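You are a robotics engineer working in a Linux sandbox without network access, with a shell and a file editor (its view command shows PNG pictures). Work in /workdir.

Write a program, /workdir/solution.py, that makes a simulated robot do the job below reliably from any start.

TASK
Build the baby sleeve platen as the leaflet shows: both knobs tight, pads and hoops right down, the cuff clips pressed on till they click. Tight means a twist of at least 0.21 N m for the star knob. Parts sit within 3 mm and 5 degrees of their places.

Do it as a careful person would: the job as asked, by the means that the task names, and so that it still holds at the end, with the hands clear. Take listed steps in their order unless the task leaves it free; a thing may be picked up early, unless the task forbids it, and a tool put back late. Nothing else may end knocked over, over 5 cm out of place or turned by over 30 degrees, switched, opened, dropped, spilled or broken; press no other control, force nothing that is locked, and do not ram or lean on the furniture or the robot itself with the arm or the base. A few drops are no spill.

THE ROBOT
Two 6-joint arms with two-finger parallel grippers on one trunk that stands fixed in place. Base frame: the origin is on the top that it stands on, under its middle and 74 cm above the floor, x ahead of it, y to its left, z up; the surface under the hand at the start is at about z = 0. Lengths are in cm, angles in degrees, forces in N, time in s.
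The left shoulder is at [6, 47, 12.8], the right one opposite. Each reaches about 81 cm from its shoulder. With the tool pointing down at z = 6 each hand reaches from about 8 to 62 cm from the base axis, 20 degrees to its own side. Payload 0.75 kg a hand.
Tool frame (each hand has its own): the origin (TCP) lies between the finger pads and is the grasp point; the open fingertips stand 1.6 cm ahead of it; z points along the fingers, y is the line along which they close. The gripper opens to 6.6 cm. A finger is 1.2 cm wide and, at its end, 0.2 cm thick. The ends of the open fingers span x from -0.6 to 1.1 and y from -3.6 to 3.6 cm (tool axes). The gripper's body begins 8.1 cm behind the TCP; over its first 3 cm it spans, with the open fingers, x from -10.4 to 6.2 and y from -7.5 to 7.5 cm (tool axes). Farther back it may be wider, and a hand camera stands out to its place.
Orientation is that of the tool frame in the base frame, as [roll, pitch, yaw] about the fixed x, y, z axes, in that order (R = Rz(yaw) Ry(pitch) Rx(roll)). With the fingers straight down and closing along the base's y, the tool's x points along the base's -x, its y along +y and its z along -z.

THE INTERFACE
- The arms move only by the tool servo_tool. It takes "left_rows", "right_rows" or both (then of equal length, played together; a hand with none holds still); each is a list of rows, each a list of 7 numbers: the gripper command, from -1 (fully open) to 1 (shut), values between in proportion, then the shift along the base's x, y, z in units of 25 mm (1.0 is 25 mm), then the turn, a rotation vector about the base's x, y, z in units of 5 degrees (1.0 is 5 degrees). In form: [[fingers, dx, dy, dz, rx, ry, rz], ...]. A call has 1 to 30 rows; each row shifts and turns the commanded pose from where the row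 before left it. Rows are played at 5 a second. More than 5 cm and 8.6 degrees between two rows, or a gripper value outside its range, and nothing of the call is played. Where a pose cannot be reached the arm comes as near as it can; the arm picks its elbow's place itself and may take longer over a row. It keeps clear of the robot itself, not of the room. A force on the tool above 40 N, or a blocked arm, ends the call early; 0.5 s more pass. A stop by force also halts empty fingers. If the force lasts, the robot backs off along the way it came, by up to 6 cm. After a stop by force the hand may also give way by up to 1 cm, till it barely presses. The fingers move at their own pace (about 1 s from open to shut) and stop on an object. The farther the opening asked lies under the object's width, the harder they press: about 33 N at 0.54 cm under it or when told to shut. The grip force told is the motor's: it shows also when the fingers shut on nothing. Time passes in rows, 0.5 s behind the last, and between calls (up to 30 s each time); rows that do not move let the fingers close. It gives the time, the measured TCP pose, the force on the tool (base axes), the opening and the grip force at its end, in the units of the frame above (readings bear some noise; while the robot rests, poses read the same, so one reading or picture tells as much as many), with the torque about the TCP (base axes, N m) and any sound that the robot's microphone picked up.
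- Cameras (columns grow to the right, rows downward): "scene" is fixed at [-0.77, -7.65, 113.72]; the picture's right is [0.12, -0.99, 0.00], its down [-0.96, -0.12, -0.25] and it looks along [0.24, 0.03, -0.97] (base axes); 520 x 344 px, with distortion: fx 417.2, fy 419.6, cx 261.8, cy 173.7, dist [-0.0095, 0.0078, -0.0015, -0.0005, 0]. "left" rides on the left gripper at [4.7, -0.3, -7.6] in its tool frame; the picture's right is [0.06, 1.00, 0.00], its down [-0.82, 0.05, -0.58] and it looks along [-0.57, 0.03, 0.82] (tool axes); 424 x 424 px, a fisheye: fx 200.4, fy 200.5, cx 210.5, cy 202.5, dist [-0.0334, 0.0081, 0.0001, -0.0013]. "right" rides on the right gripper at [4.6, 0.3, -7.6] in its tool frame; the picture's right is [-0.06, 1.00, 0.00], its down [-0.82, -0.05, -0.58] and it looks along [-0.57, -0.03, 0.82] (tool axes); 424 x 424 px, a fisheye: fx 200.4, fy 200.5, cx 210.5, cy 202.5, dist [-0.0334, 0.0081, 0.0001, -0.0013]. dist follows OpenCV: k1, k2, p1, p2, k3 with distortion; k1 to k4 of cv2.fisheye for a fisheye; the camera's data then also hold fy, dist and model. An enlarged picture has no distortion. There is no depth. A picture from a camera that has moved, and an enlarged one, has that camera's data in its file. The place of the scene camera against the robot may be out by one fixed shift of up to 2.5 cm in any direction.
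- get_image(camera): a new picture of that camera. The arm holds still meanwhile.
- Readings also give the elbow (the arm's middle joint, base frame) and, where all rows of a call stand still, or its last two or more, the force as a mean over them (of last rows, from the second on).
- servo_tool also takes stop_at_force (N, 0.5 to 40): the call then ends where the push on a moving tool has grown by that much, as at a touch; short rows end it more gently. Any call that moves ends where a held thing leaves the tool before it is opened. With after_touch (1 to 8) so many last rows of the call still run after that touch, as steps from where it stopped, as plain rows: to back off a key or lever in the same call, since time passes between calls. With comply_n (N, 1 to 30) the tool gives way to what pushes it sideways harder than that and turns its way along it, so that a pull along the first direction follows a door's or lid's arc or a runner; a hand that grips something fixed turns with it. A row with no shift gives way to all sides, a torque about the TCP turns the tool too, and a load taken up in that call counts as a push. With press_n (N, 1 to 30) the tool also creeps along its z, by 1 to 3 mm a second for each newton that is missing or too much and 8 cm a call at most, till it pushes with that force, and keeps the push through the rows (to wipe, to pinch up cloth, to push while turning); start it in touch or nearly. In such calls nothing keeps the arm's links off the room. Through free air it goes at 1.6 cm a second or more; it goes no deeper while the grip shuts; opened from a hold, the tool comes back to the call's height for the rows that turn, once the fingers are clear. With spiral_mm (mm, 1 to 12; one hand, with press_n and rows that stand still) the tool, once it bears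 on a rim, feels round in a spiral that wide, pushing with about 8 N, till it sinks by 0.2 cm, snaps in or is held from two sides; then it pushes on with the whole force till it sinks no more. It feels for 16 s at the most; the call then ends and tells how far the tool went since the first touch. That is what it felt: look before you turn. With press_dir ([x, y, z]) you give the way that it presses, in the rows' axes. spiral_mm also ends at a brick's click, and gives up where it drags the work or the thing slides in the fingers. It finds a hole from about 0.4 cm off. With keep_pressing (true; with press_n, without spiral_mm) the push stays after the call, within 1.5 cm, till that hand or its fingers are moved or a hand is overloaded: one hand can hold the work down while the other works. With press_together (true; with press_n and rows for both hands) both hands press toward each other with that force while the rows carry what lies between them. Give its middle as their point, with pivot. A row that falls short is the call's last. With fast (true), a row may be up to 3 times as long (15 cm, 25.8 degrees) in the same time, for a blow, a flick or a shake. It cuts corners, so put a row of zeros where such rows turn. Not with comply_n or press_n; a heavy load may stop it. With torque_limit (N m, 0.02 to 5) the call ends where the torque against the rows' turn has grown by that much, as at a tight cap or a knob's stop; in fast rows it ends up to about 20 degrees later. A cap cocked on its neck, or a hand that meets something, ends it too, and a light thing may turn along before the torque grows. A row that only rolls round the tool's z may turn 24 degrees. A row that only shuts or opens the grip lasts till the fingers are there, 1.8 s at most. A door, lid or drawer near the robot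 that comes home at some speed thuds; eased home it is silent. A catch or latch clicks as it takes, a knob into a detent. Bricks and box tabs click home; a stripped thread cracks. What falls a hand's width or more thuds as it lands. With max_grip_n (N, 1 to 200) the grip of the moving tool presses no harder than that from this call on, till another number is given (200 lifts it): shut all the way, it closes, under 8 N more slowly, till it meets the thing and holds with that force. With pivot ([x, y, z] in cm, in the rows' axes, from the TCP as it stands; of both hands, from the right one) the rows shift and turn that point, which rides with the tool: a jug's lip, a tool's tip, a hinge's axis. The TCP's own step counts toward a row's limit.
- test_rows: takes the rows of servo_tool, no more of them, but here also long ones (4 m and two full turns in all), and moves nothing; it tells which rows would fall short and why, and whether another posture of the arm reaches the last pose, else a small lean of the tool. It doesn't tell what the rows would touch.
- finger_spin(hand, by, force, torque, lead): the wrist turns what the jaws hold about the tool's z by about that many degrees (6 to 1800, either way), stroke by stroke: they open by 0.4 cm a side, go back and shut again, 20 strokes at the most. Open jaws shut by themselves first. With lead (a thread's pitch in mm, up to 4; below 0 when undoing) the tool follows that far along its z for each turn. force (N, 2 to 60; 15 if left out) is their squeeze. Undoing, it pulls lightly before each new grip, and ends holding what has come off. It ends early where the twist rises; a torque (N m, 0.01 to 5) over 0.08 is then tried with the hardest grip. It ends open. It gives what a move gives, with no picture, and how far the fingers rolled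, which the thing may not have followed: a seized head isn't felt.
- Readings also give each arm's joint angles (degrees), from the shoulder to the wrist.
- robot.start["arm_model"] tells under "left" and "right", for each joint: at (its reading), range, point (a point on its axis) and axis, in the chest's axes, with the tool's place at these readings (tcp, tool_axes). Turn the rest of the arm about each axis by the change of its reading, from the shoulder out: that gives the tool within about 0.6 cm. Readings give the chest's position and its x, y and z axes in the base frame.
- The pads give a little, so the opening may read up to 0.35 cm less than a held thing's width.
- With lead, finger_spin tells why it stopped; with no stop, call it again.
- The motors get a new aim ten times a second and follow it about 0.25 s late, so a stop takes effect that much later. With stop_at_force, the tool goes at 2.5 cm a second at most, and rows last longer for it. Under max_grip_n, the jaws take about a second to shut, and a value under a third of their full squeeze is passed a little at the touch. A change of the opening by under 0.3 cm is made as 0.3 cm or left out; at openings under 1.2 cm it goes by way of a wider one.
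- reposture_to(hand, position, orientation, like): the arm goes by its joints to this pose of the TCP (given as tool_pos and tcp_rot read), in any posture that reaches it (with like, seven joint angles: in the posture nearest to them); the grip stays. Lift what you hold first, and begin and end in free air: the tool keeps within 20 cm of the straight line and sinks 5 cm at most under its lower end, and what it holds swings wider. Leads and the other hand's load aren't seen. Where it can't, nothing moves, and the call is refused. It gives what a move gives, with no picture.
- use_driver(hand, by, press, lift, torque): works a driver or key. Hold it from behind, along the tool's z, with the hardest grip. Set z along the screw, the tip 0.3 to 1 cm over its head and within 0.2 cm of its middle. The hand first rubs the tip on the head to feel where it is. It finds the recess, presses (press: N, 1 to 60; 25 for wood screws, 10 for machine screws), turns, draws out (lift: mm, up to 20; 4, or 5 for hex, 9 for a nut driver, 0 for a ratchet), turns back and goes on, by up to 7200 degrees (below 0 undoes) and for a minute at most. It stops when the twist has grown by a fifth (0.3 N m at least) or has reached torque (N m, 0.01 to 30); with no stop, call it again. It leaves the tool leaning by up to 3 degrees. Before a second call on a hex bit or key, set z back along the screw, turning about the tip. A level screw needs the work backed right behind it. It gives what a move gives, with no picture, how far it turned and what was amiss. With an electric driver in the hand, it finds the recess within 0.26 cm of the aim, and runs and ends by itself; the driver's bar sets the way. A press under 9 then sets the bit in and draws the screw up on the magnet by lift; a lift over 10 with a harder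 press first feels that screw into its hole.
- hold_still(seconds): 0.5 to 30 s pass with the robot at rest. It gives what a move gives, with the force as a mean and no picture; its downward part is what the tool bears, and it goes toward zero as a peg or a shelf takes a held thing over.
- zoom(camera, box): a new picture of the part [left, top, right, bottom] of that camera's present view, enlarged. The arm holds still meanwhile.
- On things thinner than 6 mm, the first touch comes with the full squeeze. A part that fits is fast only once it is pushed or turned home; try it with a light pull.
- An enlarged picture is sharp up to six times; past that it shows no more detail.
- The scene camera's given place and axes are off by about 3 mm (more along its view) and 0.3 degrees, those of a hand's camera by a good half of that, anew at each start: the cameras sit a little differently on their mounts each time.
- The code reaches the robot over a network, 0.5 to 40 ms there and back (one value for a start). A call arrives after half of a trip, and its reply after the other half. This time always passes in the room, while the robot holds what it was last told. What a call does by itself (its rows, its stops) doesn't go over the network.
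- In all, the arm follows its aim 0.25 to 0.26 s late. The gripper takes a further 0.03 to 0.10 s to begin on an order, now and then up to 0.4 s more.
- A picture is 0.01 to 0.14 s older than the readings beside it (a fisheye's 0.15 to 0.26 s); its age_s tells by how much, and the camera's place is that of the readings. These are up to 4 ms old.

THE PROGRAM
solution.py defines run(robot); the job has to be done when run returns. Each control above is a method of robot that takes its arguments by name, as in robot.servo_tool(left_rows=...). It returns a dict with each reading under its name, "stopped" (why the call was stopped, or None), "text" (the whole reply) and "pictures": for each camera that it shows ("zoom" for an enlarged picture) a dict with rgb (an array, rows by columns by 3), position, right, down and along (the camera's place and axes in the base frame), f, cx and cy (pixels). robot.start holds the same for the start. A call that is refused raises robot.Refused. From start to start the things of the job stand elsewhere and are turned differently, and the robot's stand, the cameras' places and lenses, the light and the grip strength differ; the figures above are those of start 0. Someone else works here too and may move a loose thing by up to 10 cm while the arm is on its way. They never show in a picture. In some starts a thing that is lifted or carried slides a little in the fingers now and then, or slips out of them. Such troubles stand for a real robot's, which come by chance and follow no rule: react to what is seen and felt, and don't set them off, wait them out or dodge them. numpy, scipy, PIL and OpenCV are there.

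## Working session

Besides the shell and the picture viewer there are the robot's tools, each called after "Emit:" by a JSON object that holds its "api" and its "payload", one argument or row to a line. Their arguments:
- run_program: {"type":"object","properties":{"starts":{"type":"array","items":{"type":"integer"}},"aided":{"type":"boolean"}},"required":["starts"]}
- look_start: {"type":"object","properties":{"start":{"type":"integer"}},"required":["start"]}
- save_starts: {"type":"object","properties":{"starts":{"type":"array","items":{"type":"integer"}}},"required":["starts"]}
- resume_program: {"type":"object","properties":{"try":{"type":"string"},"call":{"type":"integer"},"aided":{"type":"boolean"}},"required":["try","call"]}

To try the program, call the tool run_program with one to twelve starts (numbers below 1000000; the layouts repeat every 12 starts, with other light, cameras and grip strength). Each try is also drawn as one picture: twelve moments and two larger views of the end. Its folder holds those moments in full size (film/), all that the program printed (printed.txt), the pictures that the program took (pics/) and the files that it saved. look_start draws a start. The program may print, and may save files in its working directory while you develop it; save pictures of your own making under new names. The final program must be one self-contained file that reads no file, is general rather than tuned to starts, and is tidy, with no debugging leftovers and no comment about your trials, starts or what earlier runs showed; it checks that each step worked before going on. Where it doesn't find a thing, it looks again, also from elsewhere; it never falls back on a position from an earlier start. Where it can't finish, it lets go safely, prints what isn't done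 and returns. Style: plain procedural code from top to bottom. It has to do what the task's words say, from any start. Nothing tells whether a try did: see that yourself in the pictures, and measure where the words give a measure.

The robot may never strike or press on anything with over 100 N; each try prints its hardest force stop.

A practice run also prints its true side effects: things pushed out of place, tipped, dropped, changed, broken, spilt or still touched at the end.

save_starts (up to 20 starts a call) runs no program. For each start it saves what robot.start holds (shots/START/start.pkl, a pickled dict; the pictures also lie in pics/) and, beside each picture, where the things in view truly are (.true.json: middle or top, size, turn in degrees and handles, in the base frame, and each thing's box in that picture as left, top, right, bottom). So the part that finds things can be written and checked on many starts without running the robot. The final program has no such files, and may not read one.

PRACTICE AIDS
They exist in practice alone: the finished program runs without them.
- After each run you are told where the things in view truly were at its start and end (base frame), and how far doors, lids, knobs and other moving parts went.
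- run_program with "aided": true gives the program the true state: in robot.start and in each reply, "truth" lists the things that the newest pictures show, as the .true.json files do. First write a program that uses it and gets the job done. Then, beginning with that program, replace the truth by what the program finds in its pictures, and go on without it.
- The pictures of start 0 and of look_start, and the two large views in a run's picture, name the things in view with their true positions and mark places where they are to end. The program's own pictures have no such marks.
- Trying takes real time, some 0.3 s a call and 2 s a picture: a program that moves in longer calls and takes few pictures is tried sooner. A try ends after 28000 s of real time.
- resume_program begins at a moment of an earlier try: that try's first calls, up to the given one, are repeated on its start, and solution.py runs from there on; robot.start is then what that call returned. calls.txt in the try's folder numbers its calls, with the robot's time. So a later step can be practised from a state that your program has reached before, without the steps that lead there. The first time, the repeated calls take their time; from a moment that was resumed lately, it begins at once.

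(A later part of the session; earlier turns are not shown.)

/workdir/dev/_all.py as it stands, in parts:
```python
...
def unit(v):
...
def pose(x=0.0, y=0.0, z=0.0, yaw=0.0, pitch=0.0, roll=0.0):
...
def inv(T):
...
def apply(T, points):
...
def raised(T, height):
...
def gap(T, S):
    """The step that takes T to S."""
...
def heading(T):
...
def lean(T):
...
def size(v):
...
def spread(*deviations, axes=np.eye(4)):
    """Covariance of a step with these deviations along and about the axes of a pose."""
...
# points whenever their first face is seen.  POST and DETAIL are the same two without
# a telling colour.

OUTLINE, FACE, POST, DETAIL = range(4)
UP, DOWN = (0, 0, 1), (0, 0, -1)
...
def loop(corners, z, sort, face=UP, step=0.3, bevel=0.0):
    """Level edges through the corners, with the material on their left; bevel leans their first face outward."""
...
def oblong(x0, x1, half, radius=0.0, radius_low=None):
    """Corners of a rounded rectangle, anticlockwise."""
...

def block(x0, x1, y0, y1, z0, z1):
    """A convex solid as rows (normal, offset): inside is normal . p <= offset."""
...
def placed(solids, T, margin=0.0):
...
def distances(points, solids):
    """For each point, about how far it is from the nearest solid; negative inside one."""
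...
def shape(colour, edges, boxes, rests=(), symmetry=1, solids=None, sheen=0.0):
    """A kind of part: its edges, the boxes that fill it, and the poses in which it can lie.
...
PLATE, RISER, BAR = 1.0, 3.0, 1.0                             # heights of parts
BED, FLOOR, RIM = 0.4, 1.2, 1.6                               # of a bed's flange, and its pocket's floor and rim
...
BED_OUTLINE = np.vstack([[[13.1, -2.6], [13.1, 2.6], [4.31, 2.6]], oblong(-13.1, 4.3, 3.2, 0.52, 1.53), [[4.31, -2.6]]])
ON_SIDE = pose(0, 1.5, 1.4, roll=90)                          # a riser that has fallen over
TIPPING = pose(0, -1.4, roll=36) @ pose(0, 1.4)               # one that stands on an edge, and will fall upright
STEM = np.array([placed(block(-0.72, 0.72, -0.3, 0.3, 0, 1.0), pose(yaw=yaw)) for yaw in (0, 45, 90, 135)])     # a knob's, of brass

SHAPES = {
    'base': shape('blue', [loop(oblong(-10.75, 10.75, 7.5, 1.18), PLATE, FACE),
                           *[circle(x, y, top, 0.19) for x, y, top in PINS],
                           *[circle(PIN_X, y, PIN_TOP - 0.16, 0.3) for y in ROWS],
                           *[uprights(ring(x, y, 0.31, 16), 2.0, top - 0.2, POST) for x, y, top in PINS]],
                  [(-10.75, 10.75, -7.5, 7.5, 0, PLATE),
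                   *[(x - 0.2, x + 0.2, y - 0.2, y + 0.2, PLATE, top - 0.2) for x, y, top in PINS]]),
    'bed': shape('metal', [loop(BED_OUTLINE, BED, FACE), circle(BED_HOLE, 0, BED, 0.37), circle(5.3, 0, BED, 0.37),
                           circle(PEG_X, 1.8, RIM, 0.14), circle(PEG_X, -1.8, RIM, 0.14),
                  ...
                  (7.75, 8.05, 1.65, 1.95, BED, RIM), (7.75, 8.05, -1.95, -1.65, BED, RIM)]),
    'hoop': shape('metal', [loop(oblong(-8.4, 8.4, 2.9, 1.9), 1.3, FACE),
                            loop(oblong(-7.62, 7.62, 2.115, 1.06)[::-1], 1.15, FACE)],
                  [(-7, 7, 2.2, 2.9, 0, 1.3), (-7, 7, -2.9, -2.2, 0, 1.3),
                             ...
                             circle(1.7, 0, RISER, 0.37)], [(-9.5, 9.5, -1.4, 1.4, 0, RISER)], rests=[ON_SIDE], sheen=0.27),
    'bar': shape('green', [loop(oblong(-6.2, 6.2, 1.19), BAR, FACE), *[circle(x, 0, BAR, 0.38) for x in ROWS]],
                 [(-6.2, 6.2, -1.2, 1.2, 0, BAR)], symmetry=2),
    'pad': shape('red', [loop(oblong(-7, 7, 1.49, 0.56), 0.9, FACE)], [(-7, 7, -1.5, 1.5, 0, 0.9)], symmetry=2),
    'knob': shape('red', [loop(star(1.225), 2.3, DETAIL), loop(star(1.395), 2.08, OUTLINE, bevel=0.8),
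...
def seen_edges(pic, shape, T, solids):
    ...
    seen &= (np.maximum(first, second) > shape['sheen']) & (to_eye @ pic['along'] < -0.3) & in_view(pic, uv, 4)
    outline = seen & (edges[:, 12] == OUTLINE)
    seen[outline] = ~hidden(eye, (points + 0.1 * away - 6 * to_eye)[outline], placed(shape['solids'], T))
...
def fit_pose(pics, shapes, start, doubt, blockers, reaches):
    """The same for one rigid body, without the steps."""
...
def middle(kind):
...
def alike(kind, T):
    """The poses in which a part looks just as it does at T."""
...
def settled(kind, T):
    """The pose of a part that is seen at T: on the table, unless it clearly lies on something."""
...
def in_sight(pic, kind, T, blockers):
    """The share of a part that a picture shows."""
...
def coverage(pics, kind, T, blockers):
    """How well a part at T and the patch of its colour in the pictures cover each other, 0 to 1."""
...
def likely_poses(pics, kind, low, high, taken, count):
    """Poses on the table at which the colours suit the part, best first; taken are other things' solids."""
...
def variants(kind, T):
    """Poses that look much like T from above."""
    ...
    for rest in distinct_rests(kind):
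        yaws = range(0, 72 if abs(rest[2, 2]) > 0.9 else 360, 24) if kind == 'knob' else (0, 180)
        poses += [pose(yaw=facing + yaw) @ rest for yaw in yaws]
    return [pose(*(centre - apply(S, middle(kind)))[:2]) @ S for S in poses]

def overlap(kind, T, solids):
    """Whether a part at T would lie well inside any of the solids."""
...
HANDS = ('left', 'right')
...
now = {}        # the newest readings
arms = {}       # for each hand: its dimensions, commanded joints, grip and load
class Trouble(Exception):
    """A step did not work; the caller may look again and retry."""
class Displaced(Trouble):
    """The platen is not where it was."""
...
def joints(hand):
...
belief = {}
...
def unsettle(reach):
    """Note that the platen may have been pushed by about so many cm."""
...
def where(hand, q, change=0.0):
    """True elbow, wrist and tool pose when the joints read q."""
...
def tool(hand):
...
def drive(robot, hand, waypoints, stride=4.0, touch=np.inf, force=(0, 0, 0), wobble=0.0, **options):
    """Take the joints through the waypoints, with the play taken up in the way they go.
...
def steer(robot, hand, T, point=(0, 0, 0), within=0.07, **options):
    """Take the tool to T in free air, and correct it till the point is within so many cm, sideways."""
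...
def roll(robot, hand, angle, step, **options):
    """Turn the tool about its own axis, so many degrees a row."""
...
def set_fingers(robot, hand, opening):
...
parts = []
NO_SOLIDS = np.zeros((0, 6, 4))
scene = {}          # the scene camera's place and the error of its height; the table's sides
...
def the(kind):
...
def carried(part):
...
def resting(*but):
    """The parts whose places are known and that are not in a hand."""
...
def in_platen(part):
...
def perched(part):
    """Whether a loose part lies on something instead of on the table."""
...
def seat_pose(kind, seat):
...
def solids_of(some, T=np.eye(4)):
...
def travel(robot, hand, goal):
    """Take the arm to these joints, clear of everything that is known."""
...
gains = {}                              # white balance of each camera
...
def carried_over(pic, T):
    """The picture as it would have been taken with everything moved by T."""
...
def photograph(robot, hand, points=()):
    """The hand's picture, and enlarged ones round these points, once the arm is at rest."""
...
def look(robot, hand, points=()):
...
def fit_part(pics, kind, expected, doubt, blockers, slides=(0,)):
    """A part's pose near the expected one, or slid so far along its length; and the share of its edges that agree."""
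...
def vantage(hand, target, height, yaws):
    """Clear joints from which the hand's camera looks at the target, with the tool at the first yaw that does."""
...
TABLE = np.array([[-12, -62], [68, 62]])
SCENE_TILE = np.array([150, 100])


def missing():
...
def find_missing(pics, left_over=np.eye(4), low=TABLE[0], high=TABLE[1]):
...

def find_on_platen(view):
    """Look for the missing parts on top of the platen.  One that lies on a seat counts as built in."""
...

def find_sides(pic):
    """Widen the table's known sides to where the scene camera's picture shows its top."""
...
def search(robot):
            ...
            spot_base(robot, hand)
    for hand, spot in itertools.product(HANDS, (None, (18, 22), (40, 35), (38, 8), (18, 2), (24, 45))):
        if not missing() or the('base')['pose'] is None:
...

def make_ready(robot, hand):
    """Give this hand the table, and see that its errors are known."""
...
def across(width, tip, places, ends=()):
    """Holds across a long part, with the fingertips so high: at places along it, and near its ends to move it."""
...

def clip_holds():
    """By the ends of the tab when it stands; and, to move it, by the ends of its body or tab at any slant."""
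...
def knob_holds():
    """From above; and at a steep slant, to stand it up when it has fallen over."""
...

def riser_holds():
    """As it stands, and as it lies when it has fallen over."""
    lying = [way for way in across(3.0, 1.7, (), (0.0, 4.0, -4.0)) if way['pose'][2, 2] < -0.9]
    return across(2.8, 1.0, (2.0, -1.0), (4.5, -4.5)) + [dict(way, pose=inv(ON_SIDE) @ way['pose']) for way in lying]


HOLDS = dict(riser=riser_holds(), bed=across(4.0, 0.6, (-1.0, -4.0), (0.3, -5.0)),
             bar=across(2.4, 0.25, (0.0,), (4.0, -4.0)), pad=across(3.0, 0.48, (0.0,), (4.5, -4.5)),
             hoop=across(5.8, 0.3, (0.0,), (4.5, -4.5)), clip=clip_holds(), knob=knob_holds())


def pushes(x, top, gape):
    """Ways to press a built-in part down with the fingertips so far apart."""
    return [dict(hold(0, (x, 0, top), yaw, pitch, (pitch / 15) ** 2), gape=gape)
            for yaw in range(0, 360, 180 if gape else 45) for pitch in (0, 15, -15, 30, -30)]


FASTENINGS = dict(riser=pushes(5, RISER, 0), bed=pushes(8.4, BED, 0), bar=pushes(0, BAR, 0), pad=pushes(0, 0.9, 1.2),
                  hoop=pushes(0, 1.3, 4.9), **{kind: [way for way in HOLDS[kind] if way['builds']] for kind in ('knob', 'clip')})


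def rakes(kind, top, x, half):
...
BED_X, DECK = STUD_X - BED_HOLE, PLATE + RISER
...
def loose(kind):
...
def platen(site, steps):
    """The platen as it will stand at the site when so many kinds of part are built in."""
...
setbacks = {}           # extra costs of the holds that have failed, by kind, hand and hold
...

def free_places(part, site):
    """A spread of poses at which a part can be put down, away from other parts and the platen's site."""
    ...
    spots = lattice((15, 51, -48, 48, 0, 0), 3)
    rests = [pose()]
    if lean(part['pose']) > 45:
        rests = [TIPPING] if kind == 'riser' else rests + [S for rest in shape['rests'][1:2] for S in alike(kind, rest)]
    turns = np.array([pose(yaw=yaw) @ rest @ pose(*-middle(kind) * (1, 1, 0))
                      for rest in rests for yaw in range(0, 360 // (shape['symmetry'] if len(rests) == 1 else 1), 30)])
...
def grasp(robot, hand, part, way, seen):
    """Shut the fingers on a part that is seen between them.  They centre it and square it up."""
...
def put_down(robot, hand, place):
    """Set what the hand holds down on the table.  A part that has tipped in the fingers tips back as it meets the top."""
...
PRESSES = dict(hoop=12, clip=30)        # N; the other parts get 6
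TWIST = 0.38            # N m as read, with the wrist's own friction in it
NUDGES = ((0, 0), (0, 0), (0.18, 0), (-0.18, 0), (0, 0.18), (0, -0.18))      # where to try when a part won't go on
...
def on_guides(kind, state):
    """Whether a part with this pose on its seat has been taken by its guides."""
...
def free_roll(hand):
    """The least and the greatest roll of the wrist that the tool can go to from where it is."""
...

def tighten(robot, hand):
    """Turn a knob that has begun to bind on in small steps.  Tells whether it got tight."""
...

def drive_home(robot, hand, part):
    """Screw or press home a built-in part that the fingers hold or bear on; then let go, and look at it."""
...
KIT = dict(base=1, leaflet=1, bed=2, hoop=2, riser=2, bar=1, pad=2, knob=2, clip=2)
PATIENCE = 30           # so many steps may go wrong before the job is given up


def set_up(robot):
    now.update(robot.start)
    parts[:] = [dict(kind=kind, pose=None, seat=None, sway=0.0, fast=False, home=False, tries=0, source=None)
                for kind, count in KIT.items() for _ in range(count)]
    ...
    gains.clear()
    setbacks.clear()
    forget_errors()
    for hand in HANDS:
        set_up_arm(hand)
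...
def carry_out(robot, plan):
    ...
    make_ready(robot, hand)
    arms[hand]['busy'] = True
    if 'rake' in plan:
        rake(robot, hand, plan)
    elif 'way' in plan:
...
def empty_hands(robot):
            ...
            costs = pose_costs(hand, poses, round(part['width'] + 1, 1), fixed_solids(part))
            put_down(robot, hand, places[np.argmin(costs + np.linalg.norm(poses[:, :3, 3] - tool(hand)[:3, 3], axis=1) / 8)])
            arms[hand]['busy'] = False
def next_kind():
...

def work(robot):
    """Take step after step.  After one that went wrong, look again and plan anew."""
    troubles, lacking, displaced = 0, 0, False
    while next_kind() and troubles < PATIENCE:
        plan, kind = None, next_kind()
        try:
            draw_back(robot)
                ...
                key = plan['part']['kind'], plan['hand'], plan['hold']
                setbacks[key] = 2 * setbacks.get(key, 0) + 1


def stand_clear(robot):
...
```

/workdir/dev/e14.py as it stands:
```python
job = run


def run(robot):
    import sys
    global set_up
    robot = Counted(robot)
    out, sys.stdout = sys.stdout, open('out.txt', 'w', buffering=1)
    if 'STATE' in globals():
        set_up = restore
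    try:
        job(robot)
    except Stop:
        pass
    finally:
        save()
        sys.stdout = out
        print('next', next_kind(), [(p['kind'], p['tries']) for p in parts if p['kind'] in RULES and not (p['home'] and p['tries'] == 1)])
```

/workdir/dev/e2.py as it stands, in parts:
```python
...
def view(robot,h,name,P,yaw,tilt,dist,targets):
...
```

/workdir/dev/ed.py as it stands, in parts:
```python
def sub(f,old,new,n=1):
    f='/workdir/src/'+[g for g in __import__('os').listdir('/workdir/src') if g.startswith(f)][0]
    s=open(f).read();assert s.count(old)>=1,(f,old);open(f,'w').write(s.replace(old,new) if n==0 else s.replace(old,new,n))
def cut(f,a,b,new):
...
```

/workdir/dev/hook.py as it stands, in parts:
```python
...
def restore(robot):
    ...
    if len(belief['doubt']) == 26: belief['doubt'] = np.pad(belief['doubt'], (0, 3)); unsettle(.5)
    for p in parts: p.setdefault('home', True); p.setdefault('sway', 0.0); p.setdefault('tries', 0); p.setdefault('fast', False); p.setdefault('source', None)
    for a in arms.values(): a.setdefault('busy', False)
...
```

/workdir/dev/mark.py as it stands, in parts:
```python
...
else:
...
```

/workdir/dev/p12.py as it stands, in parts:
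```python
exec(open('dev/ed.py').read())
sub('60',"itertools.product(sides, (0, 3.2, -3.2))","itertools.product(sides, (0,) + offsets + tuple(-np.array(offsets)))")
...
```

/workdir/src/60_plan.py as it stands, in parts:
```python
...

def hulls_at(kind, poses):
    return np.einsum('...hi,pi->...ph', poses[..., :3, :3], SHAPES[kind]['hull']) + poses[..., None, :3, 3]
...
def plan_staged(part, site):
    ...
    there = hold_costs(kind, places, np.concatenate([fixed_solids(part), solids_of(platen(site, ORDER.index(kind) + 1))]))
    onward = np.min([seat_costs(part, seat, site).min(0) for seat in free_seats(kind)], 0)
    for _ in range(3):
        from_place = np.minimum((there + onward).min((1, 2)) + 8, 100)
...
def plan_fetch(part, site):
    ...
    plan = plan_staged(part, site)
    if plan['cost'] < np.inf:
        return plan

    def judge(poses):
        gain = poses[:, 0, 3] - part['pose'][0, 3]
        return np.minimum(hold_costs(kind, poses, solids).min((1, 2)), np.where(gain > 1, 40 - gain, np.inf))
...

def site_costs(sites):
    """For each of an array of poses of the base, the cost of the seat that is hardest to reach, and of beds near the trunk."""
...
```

```bash
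cd /workdir && grep -h "torque against" runs/048_start49/out.txt | head -1 | cut -c1-300; python3 - <<'E'
exec(open('dev/ed.py').read())
# ---- knobs
cut('70',"def tighten(robot, hand):","def drive_home(robot, hand, part):",'''def stroke(robot, hand, greatest):
    """Turn the gripped knob till the wrist has this roll.  Tells whether it began to bind on the way."""
    stopped = roll(robot, hand, max(greatest - joints(hand)[5], 0), 5, torque_limit=0.16)
    print('  stroke', joints(hand)[5].round(), tool(hand)[:3, 3].round(2), now[hand + '_wrist_force'], now[hand + '_ft_torque'], bool(stopped))  # dev
    if stopped and 'torque' not in stopped:
        raise Displaced(stopped)
    return bool(stopped)


def tighten(robot, hand):
    """Turn a knob that binds on in small steps.  Gives the greatest twist that it has borne."""
    twists, most = [0, 0], 0
    while len(twists) < 26 and most < TWIST:
        if roll(robot, hand, 0.9, 1, rest=2):
            raise Displaced(now['stopped'])
        twists.append(now[hand + '_ft_torque'][2])
        most = max(most, np.mean(twists[-3:]))
    print('  twists', twists, round(most, 3))  # dev
    return most


def regrip(robot, hand, part, least):
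    """Let go of the knob, turn the wrist back towards this roll, and grip the knob anew."""
    way, knob = HOLDS['knob'][0], tool(hand) @ part['grip']
    set_fingers(robot, hand, 4.2)
    if roll(robot, hand, -72 * ((joints(hand)[5] - least - 20) // 72), 15):
        raise Displaced(now['stopped'])
    knob = min(alike('knob', knob), key=lambda S: size(gap(S @ way['pose'], tool(hand))[3:]))
    pics = photograph(robot, hand, [apply(knob, middle('knob'))])
    seen, share = fit_part(pics, 'knob', knob, spread(0.3, 0.3, 0.1, 1, 1, 10), NO_SOLIDS)
    record('knob', hand, pics, [([('knob', pose())], seen)])  # dev
    print('  knob', gap(knob, seen).round(2), round(share, 2), seen[:3, 3].round(2))  # dev
    truths(robot, hand, 'knob')  # dev
    if share < 0.5:
        raise Trouble("can't make out the knob on its stud")
    steer(robot, hand, pose(*seen[:3, 3], heading(seen)) @ way['pose'], within=0.1)
    grasp(robot, hand, part, way, seen)


def screw_down(robot, hand, part):
    """Turn a knob that is gripped on its stud down, stroke by stroke, and then tight with a new grip."""
    binds = False
    wanted = TWIST
    for _ in range(24):
        least, greatest = free_roll(hand)
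        drive(robot, hand, [joints(hand)], 0.2, force=(0, 0, -8), rest=0)
        twist = tighten(robot, hand) if binds else 0
        binds = twist > 0.16 if binds else stroke(robot, hand, greatest)
        drive(robot, hand, [joints(hand)], 0.2, force=(0, 0, -0.5))
        unsettle(0.15)
        if twist >= wanted:
            return
        if twist:
            wanted = max(wanted - 0.02, LEAST_TWIST)
        regrip(robot, hand, part, least)
    raise Trouble("the knob won't get tight")


''')
sub('70',"TWIST = 0.38            # N m as read, with the wrist's own friction in it",
"TWIST = 0.36            # N m as read, with the wrist's own friction in it\nLEAST_TWIST = 0.31      # will do where the fingers keep slipping on the knob")
# ---- bounded work
sub('80',"PATIENCE = 30           # so many steps may go wrong before the job is given up",
"PATIENCE = 30           # so many steps may go wrong before the job is given up\nSTEPS = 70              # and so many may be taken in all")
sub('80',"""    while next_kind() and troubles < PATIENCE:
        plan, kind = None, next_kind()
""","""    for _ in range(STEPS):
        plan, kind = None, next_kind()
        if kind is None or troubles >= PATIENCE:
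            return
""")
sub('80',"home=False, tries=0, source=None)","home=False, tries=0, moves=0, source=None)")
sub('80',"""    arms[hand]['busy'] = True
    if 'rake' in plan:""","""    arms[hand]['busy'] = True
    part['moves'] += 1
    if 'rake' in plan:""")
sub('60',"""        if plan['cost'] < np.inf:
            return plan
    plans = [""","""        if plan['cost'] < np.inf and plan['part']['moves'] < 6:
            return plan
    plans = [""")
sub('60',"""    onward = np.min([seat_costs(part, seat, site).min(0) for seat in free_seats(kind)], 0)
    for _""","""    onward = building_costs(part, site)
    for _""")
sub('60',"""def hulls_at(kind, poses):""",'''def building_costs(part, site):
    """Costs of building a part in at the best of its free seats: an array by hand and hold."""
    return np.min([seat_costs(part, seat, site).min(0) for seat in free_seats(part['kind'])], 0)


def hulls_at(kind, poses):''')
cut('60',"""    def judge(poses):
        gain = poses[:, 0, 3] - part""","def site_costs",'''    def within_reach(poses):
        gain = poses[:, 0, 3] - part['pose'][0, 3]
        return np.minimum(hold_costs(kind, poses, solids).min((1, 2)), np.where(gain > 1, 40 - gain, np.inf))

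    def ready(poses):
        clear = distances(hulls_at(kind, poses), footprint(site)).min(-1) > 1.2
        return np.where(clear, (hold_costs(kind, poses, solids) + building_costs(part, site)).min((1, 2)), np.inf)
    return plan_rake(part, within_reach if taking_costs(part).min() == np.inf else ready, solids)


''')
E
sed -i "s/p.setdefault('source', None)/p.setdefault('source', None); p.setdefault('moves', 0)/" dev/hook.py; grep -n "plan_fetch" -A16 src/60_plan.py | sed -n 1,22p
```

```text
308:def plan_fetch(part, site):
309-    """A move that gets a loose part out of the way, or to where it can be built in from."""
310-    kind, solids = part['kind'], fixed_solids(part)
311-    plan = plan_staged(part, site)
312-    if plan['cost'] < np.inf:
313-        return plan
314-
315-    def within_reach(poses):
316-        gain = poses[:, 0, 3] - part['pose'][0, 3]
317-        return np.minimum(hold_costs(kind, poses, solids).min((1, 2)), np.where(gain > 1, 40 - gain, np.inf))
318-
319-    def ready(poses):
320-        clear = distances(hulls_at(kind, poses), footprint(site)).min(-1) > 1.2
321-        return np.where(clear, (hold_costs(kind, poses, solids) + building_costs(part, site)).min((1, 2)), np.inf)
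322-    return plan_rake(part, within_reach if taking_costs(part).min() == np.inf else ready, solids)
323-
324-
--
368:    yield from (plan_fetch(part, site) for part in everything if in_the_way(part, site))
369-    if siting:
370-        yield siting
371:    yield from (plan_fetch(part, site) for part in everything if taking_costs(part).min() == np.inf)
```

```bash
cd /workdir && grep -h "REMARK.*stopped" runs/048_start49/out.txt | head -2 | cut -c1-330; python3 - <<'E'
exec(open('dev/ed.py').read())
cut('50',"def find_on_platen(view):","def find_sides(pic):",'''def perches(kind):
    """The ways in which a part may lie on the platen or lean against it: its tilt, and the height of its lowest point."""
    ways = [(pose(), level) for level in (DECK + RIM, DECK + BED, PLATE)]
    if kind not in ('knob', 'clip'):
        ways += [(pose(roll=way * angle), 0) for angle in (20, 42, 64, 86) for way in (1, -1)]
        ways += [(pose(pitch=way * angle), level) for angle, level in ((5, 0), (13, 0), (23, 0), (14, PLATE)) for way in (1, -1)]
    return ways


def fits_on_platen(view, kind):
    """Poses on the platen or against it in which a part suits the view, each with the share of its edges that agree."""
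    pics, taken = [carried_over(pic, inv(view['platen'])) for pic in view['pics']], solids_of(resting())
    centre, eye, guesses, fits = apply(the('base')['pose'], (-3, 0, 0))[:2], pics[0]['position'], [], []
    for level in (DECK + RIM, DECK + BED, PLATE, 0):
        lowered = [carried_over(pic, pose(z=-level)) for pic in pics]
        for T in likely_poses(lowered, kind, centre - 26, centre + 26, placed(taken, pose(z=-level)), 3):
            ray = unit(apply(raised(T, level), middle(kind)) - eye)
            if all(size(ray - seen) > 0.035 or abs(np.sin(np.radians(heading(T) - heading(S)))) > 0.17 for seen, S in guesses):
                guesses.append((ray, T))
    for (ray, T), (tilt, level) in itertools.product(guesses, perches(kind)):
        for S in variants(kind, T)[::SHAPES[kind]['symmetry'] if SHAPES[kind]['symmetry'] == 2 and kind != 'clip' else 1]:
            S = S @ tilt
            spot = apply(S, middle(kind))
            height = level + spot[2] - apply(S, SHAPES[kind]['hull'])[:, 2].min()
            S = pose(*eye + ray * (height - eye[2]) / ray[2] - spot) @ S
            if in_sight(pics[0], kind, S, taken) > 0.5:
                S, _, share, count = fit_pose(pics, [(kind, pose())], S, spread(1.2, 1.2, 0.8, 8, 8, 10), taken, (1.6, 0.9, 0.5, 0.25, 0.12))
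                lowest = apply(S, SHAPES[kind]['hull'])[:, 2].min()
                if share > 0.6 and count > 20 and lowest > -0.6 and in_sight(pics[0], kind, S, taken) > 0.6 and not overlap(kind, S, taken):
                    fits.append((share, S, count, coverage(pics, kind, S, taken)))
    return fits


''')
E
cat > dev/t48.py <<'E'
import sys,time; 
exec(open('/workdir/dev/v.py').read().split("if __name__")[0])
D=load('048_start48')
M=pickle.loads(D['marks'][44][2]);parts[:]=M['parts'];belief.update(M['belief']);arms.update(M['arms']);scene.update(M['scene']);now.update(M['now'])
for p in parts: p['moves']=0
hoop=next(p for p in parts if p['kind']=='hoop' and p['pose'][1,3]<0);hoop['pose']=None
for a in arms.values(): a['load']=None
e=D['log'][462];pics=e['pics']
for p in pics: p['img']=(p['rgb']*gains[e['hand']]).astype(np.float32)
t=time.process_time();F=fits_on_platen(dict(pics=pics,platen=np.eye(4)),'hoop');print(time.process_time()-t)
F.sort(key=lambda f:-f[0])
for f in F[:12]: print(round(f[0],2),f[2],round(f[3],2),apply(f[1],middle('hoop')).round(1),round(lean(f[1])),round(heading(f[1])))
sheet([draw_fit(pics[0],[([('hoop',pose())],F[0][1])],solids_of(resting()),1.6)],1)
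E
python3 dev/t48.py
```

```text
   REMARK left [-47.  10. 116.  -4.  55. -88.] [-2.2  0.6  0.6  0.   0.7 -3.1] stopped in row 6 (left hand): the held thing left the tool; the commanded pose is now the measured one
   REMARK left [-52.   5. 112.  -7.  63. -32.] [ -0.6   0.1   1.1   1.6  -1.  -87.5] stopped in row 19 (left hand): the torque grew by the amount asked; the commanded pose is now the measured one
5.081624427
0.7 174 0.61 [32. -8.  6.] 4 88
0.67 167 0.61 [31.9 -8.   6.1] 2 88
```

View /workdir/m.png

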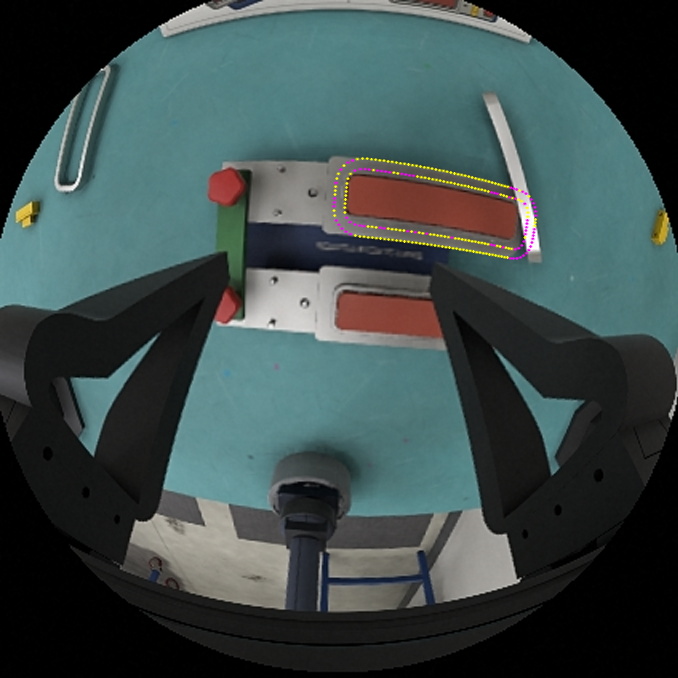

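```bash
cd /workdir && python3 - <<'E'
exec(open('dev/ed.py').read())
# shapes
sub('10',"""# a telling colour.

OUTLINE, FACE, POST, DETAIL = range(4)""","""# a telling colour.  FLANK points are DETAIL that counts only when the part is seen edge-on.

OUTLINE, FACE, POST, DETAIL, FLANK = 0, 1, 2, 3, 5""")
sub('10',"def block(x0,",'''def slab(corners, height):
    """The edges of a flat part's top, and those of its flanks."""
    flanks = np.vstack([loop(corners, height, FLANK, step=0.6), loop(corners, 0, FLANK, DOWN, step=0.6)])
    return np.vstack([loop(corners, height, FACE), flanks[:, np.r_[:6, 9:12, 6:9, 12]]])


def block(x0,''')
sub('10',"loop(BED_OUTLINE, BED, FACE)","slab(BED_OUTLINE, BED)")
sub('10',"""[loop(oblong(-8.4, 8.4, 2.9, 1.9), 1.3, FACE),
                            loop(""","""[slab(oblong(-8.4, 8.4, 2.9, 1.9), 1.3), loop(""")
sub('10',"loop(oblong(-6.2, 6.2, 1.19), BAR, FACE)","slab(oblong(-6.2, 6.2, 1.19), BAR)")
sub('10',"loop(oblong(-7, 7, 1.49, 0.56), 0.9, FACE)","slab(oblong(-7, 7, 1.49, 0.56), 0.9)")
sub('10',"TIPPING = pose(0, -1.4, roll=36) @ pose(0, 1.4)               # one that stands on an edge, and will fall upright\n","")
# vision
sub('20',"""    outline = seen & (edges""","""    seen &= (edges[:, 12] != FLANK) | (np.abs(second) < 0.2)
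    outline = seen & (edges""")
sub('20',"""        yaws = range(0, 72 if abs(rest[2, 2]) > 0.9 else 360, 24) if kind == 'knob' else (0, 180)
        poses += [pose(yaw=facing + yaw) @ rest for yaw in yaws]
""","""        span = 360 // SHAPES[kind]['symmetry'] if abs(rest[2, 2]) > 0.9 else 360
        poses += [pose(yaw=facing + yaw) @ rest for yaw in range(0, span, 24 if kind == 'knob' else 180)]
""")
# search
cut('50',"def fits_on_platen(view, kind):","def find_sides(pic):",'''def sightings(pics, kind, taken):
    """Rays from the camera along which the colours on and round the platen suit a part, each with the part's heading."""
    centre, found = apply(the('base')['pose'], (-3, 0, 0))[:2], []
    for level in (DECK + RIM, DECK + BED, PLATE, 0):
        lowered = [carried_over(pic, pose(z=-level)) for pic in pics]
        for T in likely_poses(lowered, kind, centre - 26, centre + 26, placed(taken, pose(z=-level)), 3):
            ray = unit(apply(raised(T, level), middle(kind)) - pics[0]['position'])
            if all(size(ray - other_ray) > 0.035 or abs(T[:3, 0] @ S[:3, 1]) > 0.17 for other_ray, S in found):
                found.append((ray, T))
    return found


def fits_on_platen(view, kind):
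    """Poses on the platen, or against it, in which a part suits the view: rows of merit, kind and pose."""
    pics, taken, fits = [carried_over(pic, inv(view['platen'])) for pic in view['pics']], solids_of(resting()), []
    eye, hull = pics[0]['position'], SHAPES[kind]['hull']
    for (ray, flat), (tilt, level) in itertools.product(sightings(pics, kind, taken), perches(kind)):
        for T in variants(kind, flat) @ tilt:
            spot = apply(T, middle(kind))
            height = level + spot[2] - apply(T, hull)[:, 2].min()
            T = pose(*eye + ray * (height - eye[2]) / ray[2] - spot) @ T
            if in_sight(pics[0], kind, T, taken) < 0.5:
                continue
            T, _, share, count = fit_pose(pics, [(kind, pose())], T, spread(1.2, 1.2, 0.8, 8, 8, 10), taken, (1.6, 0.9, 0.5, 0.25, 0.12))
            possible = apply(T, hull)[:, 2].min() > -0.6 and not overlap(kind, T, placed(taken, pose(), -0.3))
            if share > 0.6 and count > 20 and possible and in_sight(pics[0], kind, T, taken) > 0.6:
                misses = sum(size(gap(T, S)[:3]) < 2 for S in missed.get(kind, ()))
                fits.append((share + 0.2 * coverage(pics, kind, T, taken) - 0.15 * misses, kind, T))
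    print('  astray', kind, [(round(m, 2), apply(T, middle(kind)).round(1), round(lean(T))) for m, _, T in sorted(fits, key=lambda f: -f[0])[:4]])  # dev
    return fits


def adopt(fits, least):
    """Take the best of these fits for missing parts, if their merit is at least this.  One on a seat counts as built in."""
    for merit, kind, T in sorted(fits, key=lambda fit: -fit[0]):
        part = next((part for part in missing() if part['kind'] == kind), None)
        if part is None or merit < least or overlap(kind, T, placed(solids_of(loose(kind)), pose(), 1.0)):
            continue
        part['pose'] = settled(kind, T)
        for seat in (S for seat in free_seats(kind) if kind == next_kind() for S in alike(kind, seat)):
            if on_guides(kind, inv(seat_pose(kind, seat)) @ T):
                part.update(seat=seat, home=False, tries=0)


''')
sub('50',"SCENE_TILE = np.array([150, 100])\n","SCENE_TILE = np.array([150, 100])\nmissed = {}     # for each kind, poses on the platen at which the fingers failed to get it\n")
cut('50',"    for hand, spot in itertools.product(HANDS, (None,","def make_ready",'''    if the('base')['pose'] is not None:
        search_with_hands(robot)


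def search_with_hands(robot):
    """Look over the platen and the table from close by.  A part that has been carried may have fallen on the platen."""
    fits = []
    for spot, hand in itertools.product((None, (38, 8), (18, 22), (40, 35), (18, 2), (24, 45)), HANDS):
        if not missing():
            return
        make_ready(robot, hand)
        target = np.multiply(spot, (1, arms[hand]['side'])) if spot else the('base')['pose'][:2, 3]
        q = vantage(hand, target, 22, (0, 45, -45, 90, -90, 135, -135))
        if q is None:
            continue
        travel(robot, hand, q)
        view = look(robot, hand)
        find_missing(view['pics'], view['left_over'], target - 25, target + 25)
        for kind in dict.fromkeys(part['kind'] for part in missing() if part['source'] is not None):
            fits += [] if view['platen'] is None else fits_on_platen(view, kind)
        adopt(fits, 0.95)
    adopt(fits, 0.3)


''')
# holds
cut('60',"def riser_holds():","def pushes(",'''def riser_holds():
    """As it stands, and as it lies when it has fallen over."""
    return across(2.8, 1.0, (2.0, -1.0), (4.5, -4.5)) + spare(across(3.0, 1.7, (), (0.0, 4.0, -4.0)), inv(ON_SIDE))


def leaning_holds(kind, places, high=None):
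    """For a flat part that leans on something: by its upper edge, and across it with the fingertips so high."""
    *_, half, _, thickness = SHAPES[kind]['boxes'][0]
    edge = [dict(way, gape=thickness + 2.6) for way in across(thickness, 2 * half - 0.8, (), places)]
    holds = [way for side in (1, -1) for way in spare(edge, inv(pose(0, side * thickness / 2, half, roll=side * 90)))]
    return holds + (spare(across(2 * half, high, (), places), pose(), 10) if high else [])


HOLDS = dict(riser=riser_holds(), clip=clip_holds(), knob=knob_holds(),
             bed=across(4.0, 0.6, (-1.0, -4.0), (0.3, -5.0)) + leaning_holds('bed', (-1.0, -4.5, 2.5)),
             bar=across(2.4, 0.25, (0.0,), (4.0, -4.0)) + leaning_holds('bar', (0.0, 4.0, -4.0), 0.6),
             pad=across(3.0, 0.48, (0.0,), (4.5, -4.5)) + leaning_holds('pad', (0.0, 4.5, -4.5)),
             hoop=across(5.8, 0.3, (0.0,), (4.5, -4.5)) + leaning_holds('hoop', (0.0, 4.5, -4.5), 0.8))


''')
sub('60',"def clip_holds():",'''def spare(holds, T, cost=0.0):
    """The steeper ones of these holds, moved by T on the part, and with a further cost."""
    return [dict(way, pose=T @ way['pose'], cost=way['cost'] + cost) for way in holds if way['pose'][2, 2] < -0.9]


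def clip_holds():''')
sub('60',"""    rests = [pose()]
    if lean(part['pose']) > 45:
        rests = [TIPPING] if kind == 'riser' else rests + [S for rest in shape['rests'][1:2] for S in alike(kind, rest)]
""","""    rests = landings(kind, part['pose'])
""")
sub('60',"def free_places(part, site):",'''def landings(kind, T):
    """The poses in which a part that is taken at T can be let go: upright, as it lay, or on an edge from which it falls upright."""
    if kind in ('knob', 'clip'):
        return [pose(), *(alike(kind, SHAPES[kind]['rests'][1]) if lean(T) > 45 else ())]
    if abs(T[2, 1]) < (0.7 if kind == 'riser' else 0.55):
        return [pose()]
    side, half = np.sign(T[2, 1]), SHAPES[kind]['boxes'][0, 3]
    tipped = pose(0, -side * half, roll=side * (36 if kind == 'riser' else 52)) @ pose(0, side * half)
    return [tipped] if kind == 'riser' else [tipped, pose()]


def free_places(part, site):''')
sub('80',"""            put_down(robot, hand, places[""","""            costs[0] += 20 * perched(part)
            put_down(robot, hand, places[""")
sub('80',"""                setbacks[key] = 2 * setbacks.get(key, 0) + 1
""","""                setbacks[key] = 2 * setbacks.get(key, 0) + 1
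                doubt_perch(plan['part'])
""")
sub('80',"def work(robot):",'''def doubt_perch(part):
    """A part on the platen that the fingers failed to get may have been mistaken: it has to be looked for anew."""
    if part['pose'] is not None and not carried(part) and not in_platen(part) and perched(part):
        missed.setdefault(part['kind'], []).append(part['pose'])
        part['pose'] = None


def work(robot):''')
sub('80',"    setbacks.clear()\n","    setbacks.clear()\n    missed.clear()\n")
E
grep -n TIPPING src/*.py; python3 dev/mark.py 048_start48 44; cat dev/e14.py | head -3; ./build.sh dev/state.py dev/opt.py dev/e14.py; time ./sims.sh 0 1 2 3 4 5
```

```text
('hoop', 1473)
job = run


2657 solution.py
0:OK/8/2 1:OK/6/2 2:OK/2/1 3:OK/4/1 4:OK/5/2 5:OK/5/0 
real	3m14.502s
user	5m37.507s
sys	0m19.821s
```

Emit:
{"api": "resume_program", "payload": {
  "try": "048_start48",
  "call": 1473,
  "aided": true
}}

```text
start 48: the program ran to its end; ended at 6051 s after 2171 calls; force stops 2, the hardest at 41 N; side effects: none; picture: runs/049_start48/film.png
truly, at the start (base frame, cm): platen base middle [20.5, -1.9, 3.2], turned 94.0 degrees; bed riser middle [28.1, 26.2, 1.5], turned -87.0 degrees; sleeve bed middle [18.5, 25.5, 0.8], turned -81.0 degrees; bed pad middle [44.2, 3.2, 0.5], turned -171.0 degrees; small hoop middle [44.4, 30.7, 0.7], turned 171.0 degrees; bed riser middle [1.6, -26.8, 1.5], turned -70.0 degrees; sleeve bed middle [23.1, -33.6, 0.8], turned -85.0 degrees; bed pad middle [34.9, -15.5, 0.5], turned -100.0 degrees; small hoop middle [38.7, -35.5, 0.7], turned 175.0 degrees; bridge bar middle [42.7, -18.2, 0.5], turned -180.0 degrees; cuff clip middle [34.6, 42.1, 0.8], turned -172.0 degrees; star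 knob middle [46.5, 46.5, 1.2], turned -146.0 degrees; cuff clip middle [38.8, -48.4, 0.8], turned -112.0 degrees; star knob middle [44.9, -48.5, 1.2], turned -3.0 degrees; folded teal shirt middle [36.2, 89.7, 6.5], turned -90.0 degrees
truly, at the end (base frame, cm): platen base middle [28.7, -1.3, 3.2], turned 89.0 degrees; bed riser middle [33.2, -1.3, 2.5], turned 89.0 degrees; sleeve bed middle [33.1, -4.7, 4.8], turned 89.0 degrees; bed pad middle [24.0, -8.9, 5.7], turned 89.0 degrees; small hoop middle [44.7, 30.6, 0.7], turned 171.0 degrees; sleeve bed middle [24.1, -4.5, 4.8], turned 89.0 degrees; bed pad middle [33.0, -9.1, 5.7], turned -91.0 degrees; small hoop middle [37.6, -17.2, 2.8], turned 27.0 degrees; bridge bar middle [28.9, 7.0, 4.9], turned -91.0 degrees; cuff clip middle [34.6, 42.1, 0.8], turned -172.0 degrees; star knob middle [24.5, 7.0, 6.5], turned -73.0 degrees; cuff clip middle [38.8, -48.4, 0.8], turned -112.0 degrees; star knob middle [33.4, 6.8, 6.5], turned -1.0 degrees
next hoop [('hoop', 0), ('hoop', 0), ('bar', 2), ('knob', 2), ('clip', 0), ('clip', 0)]
```

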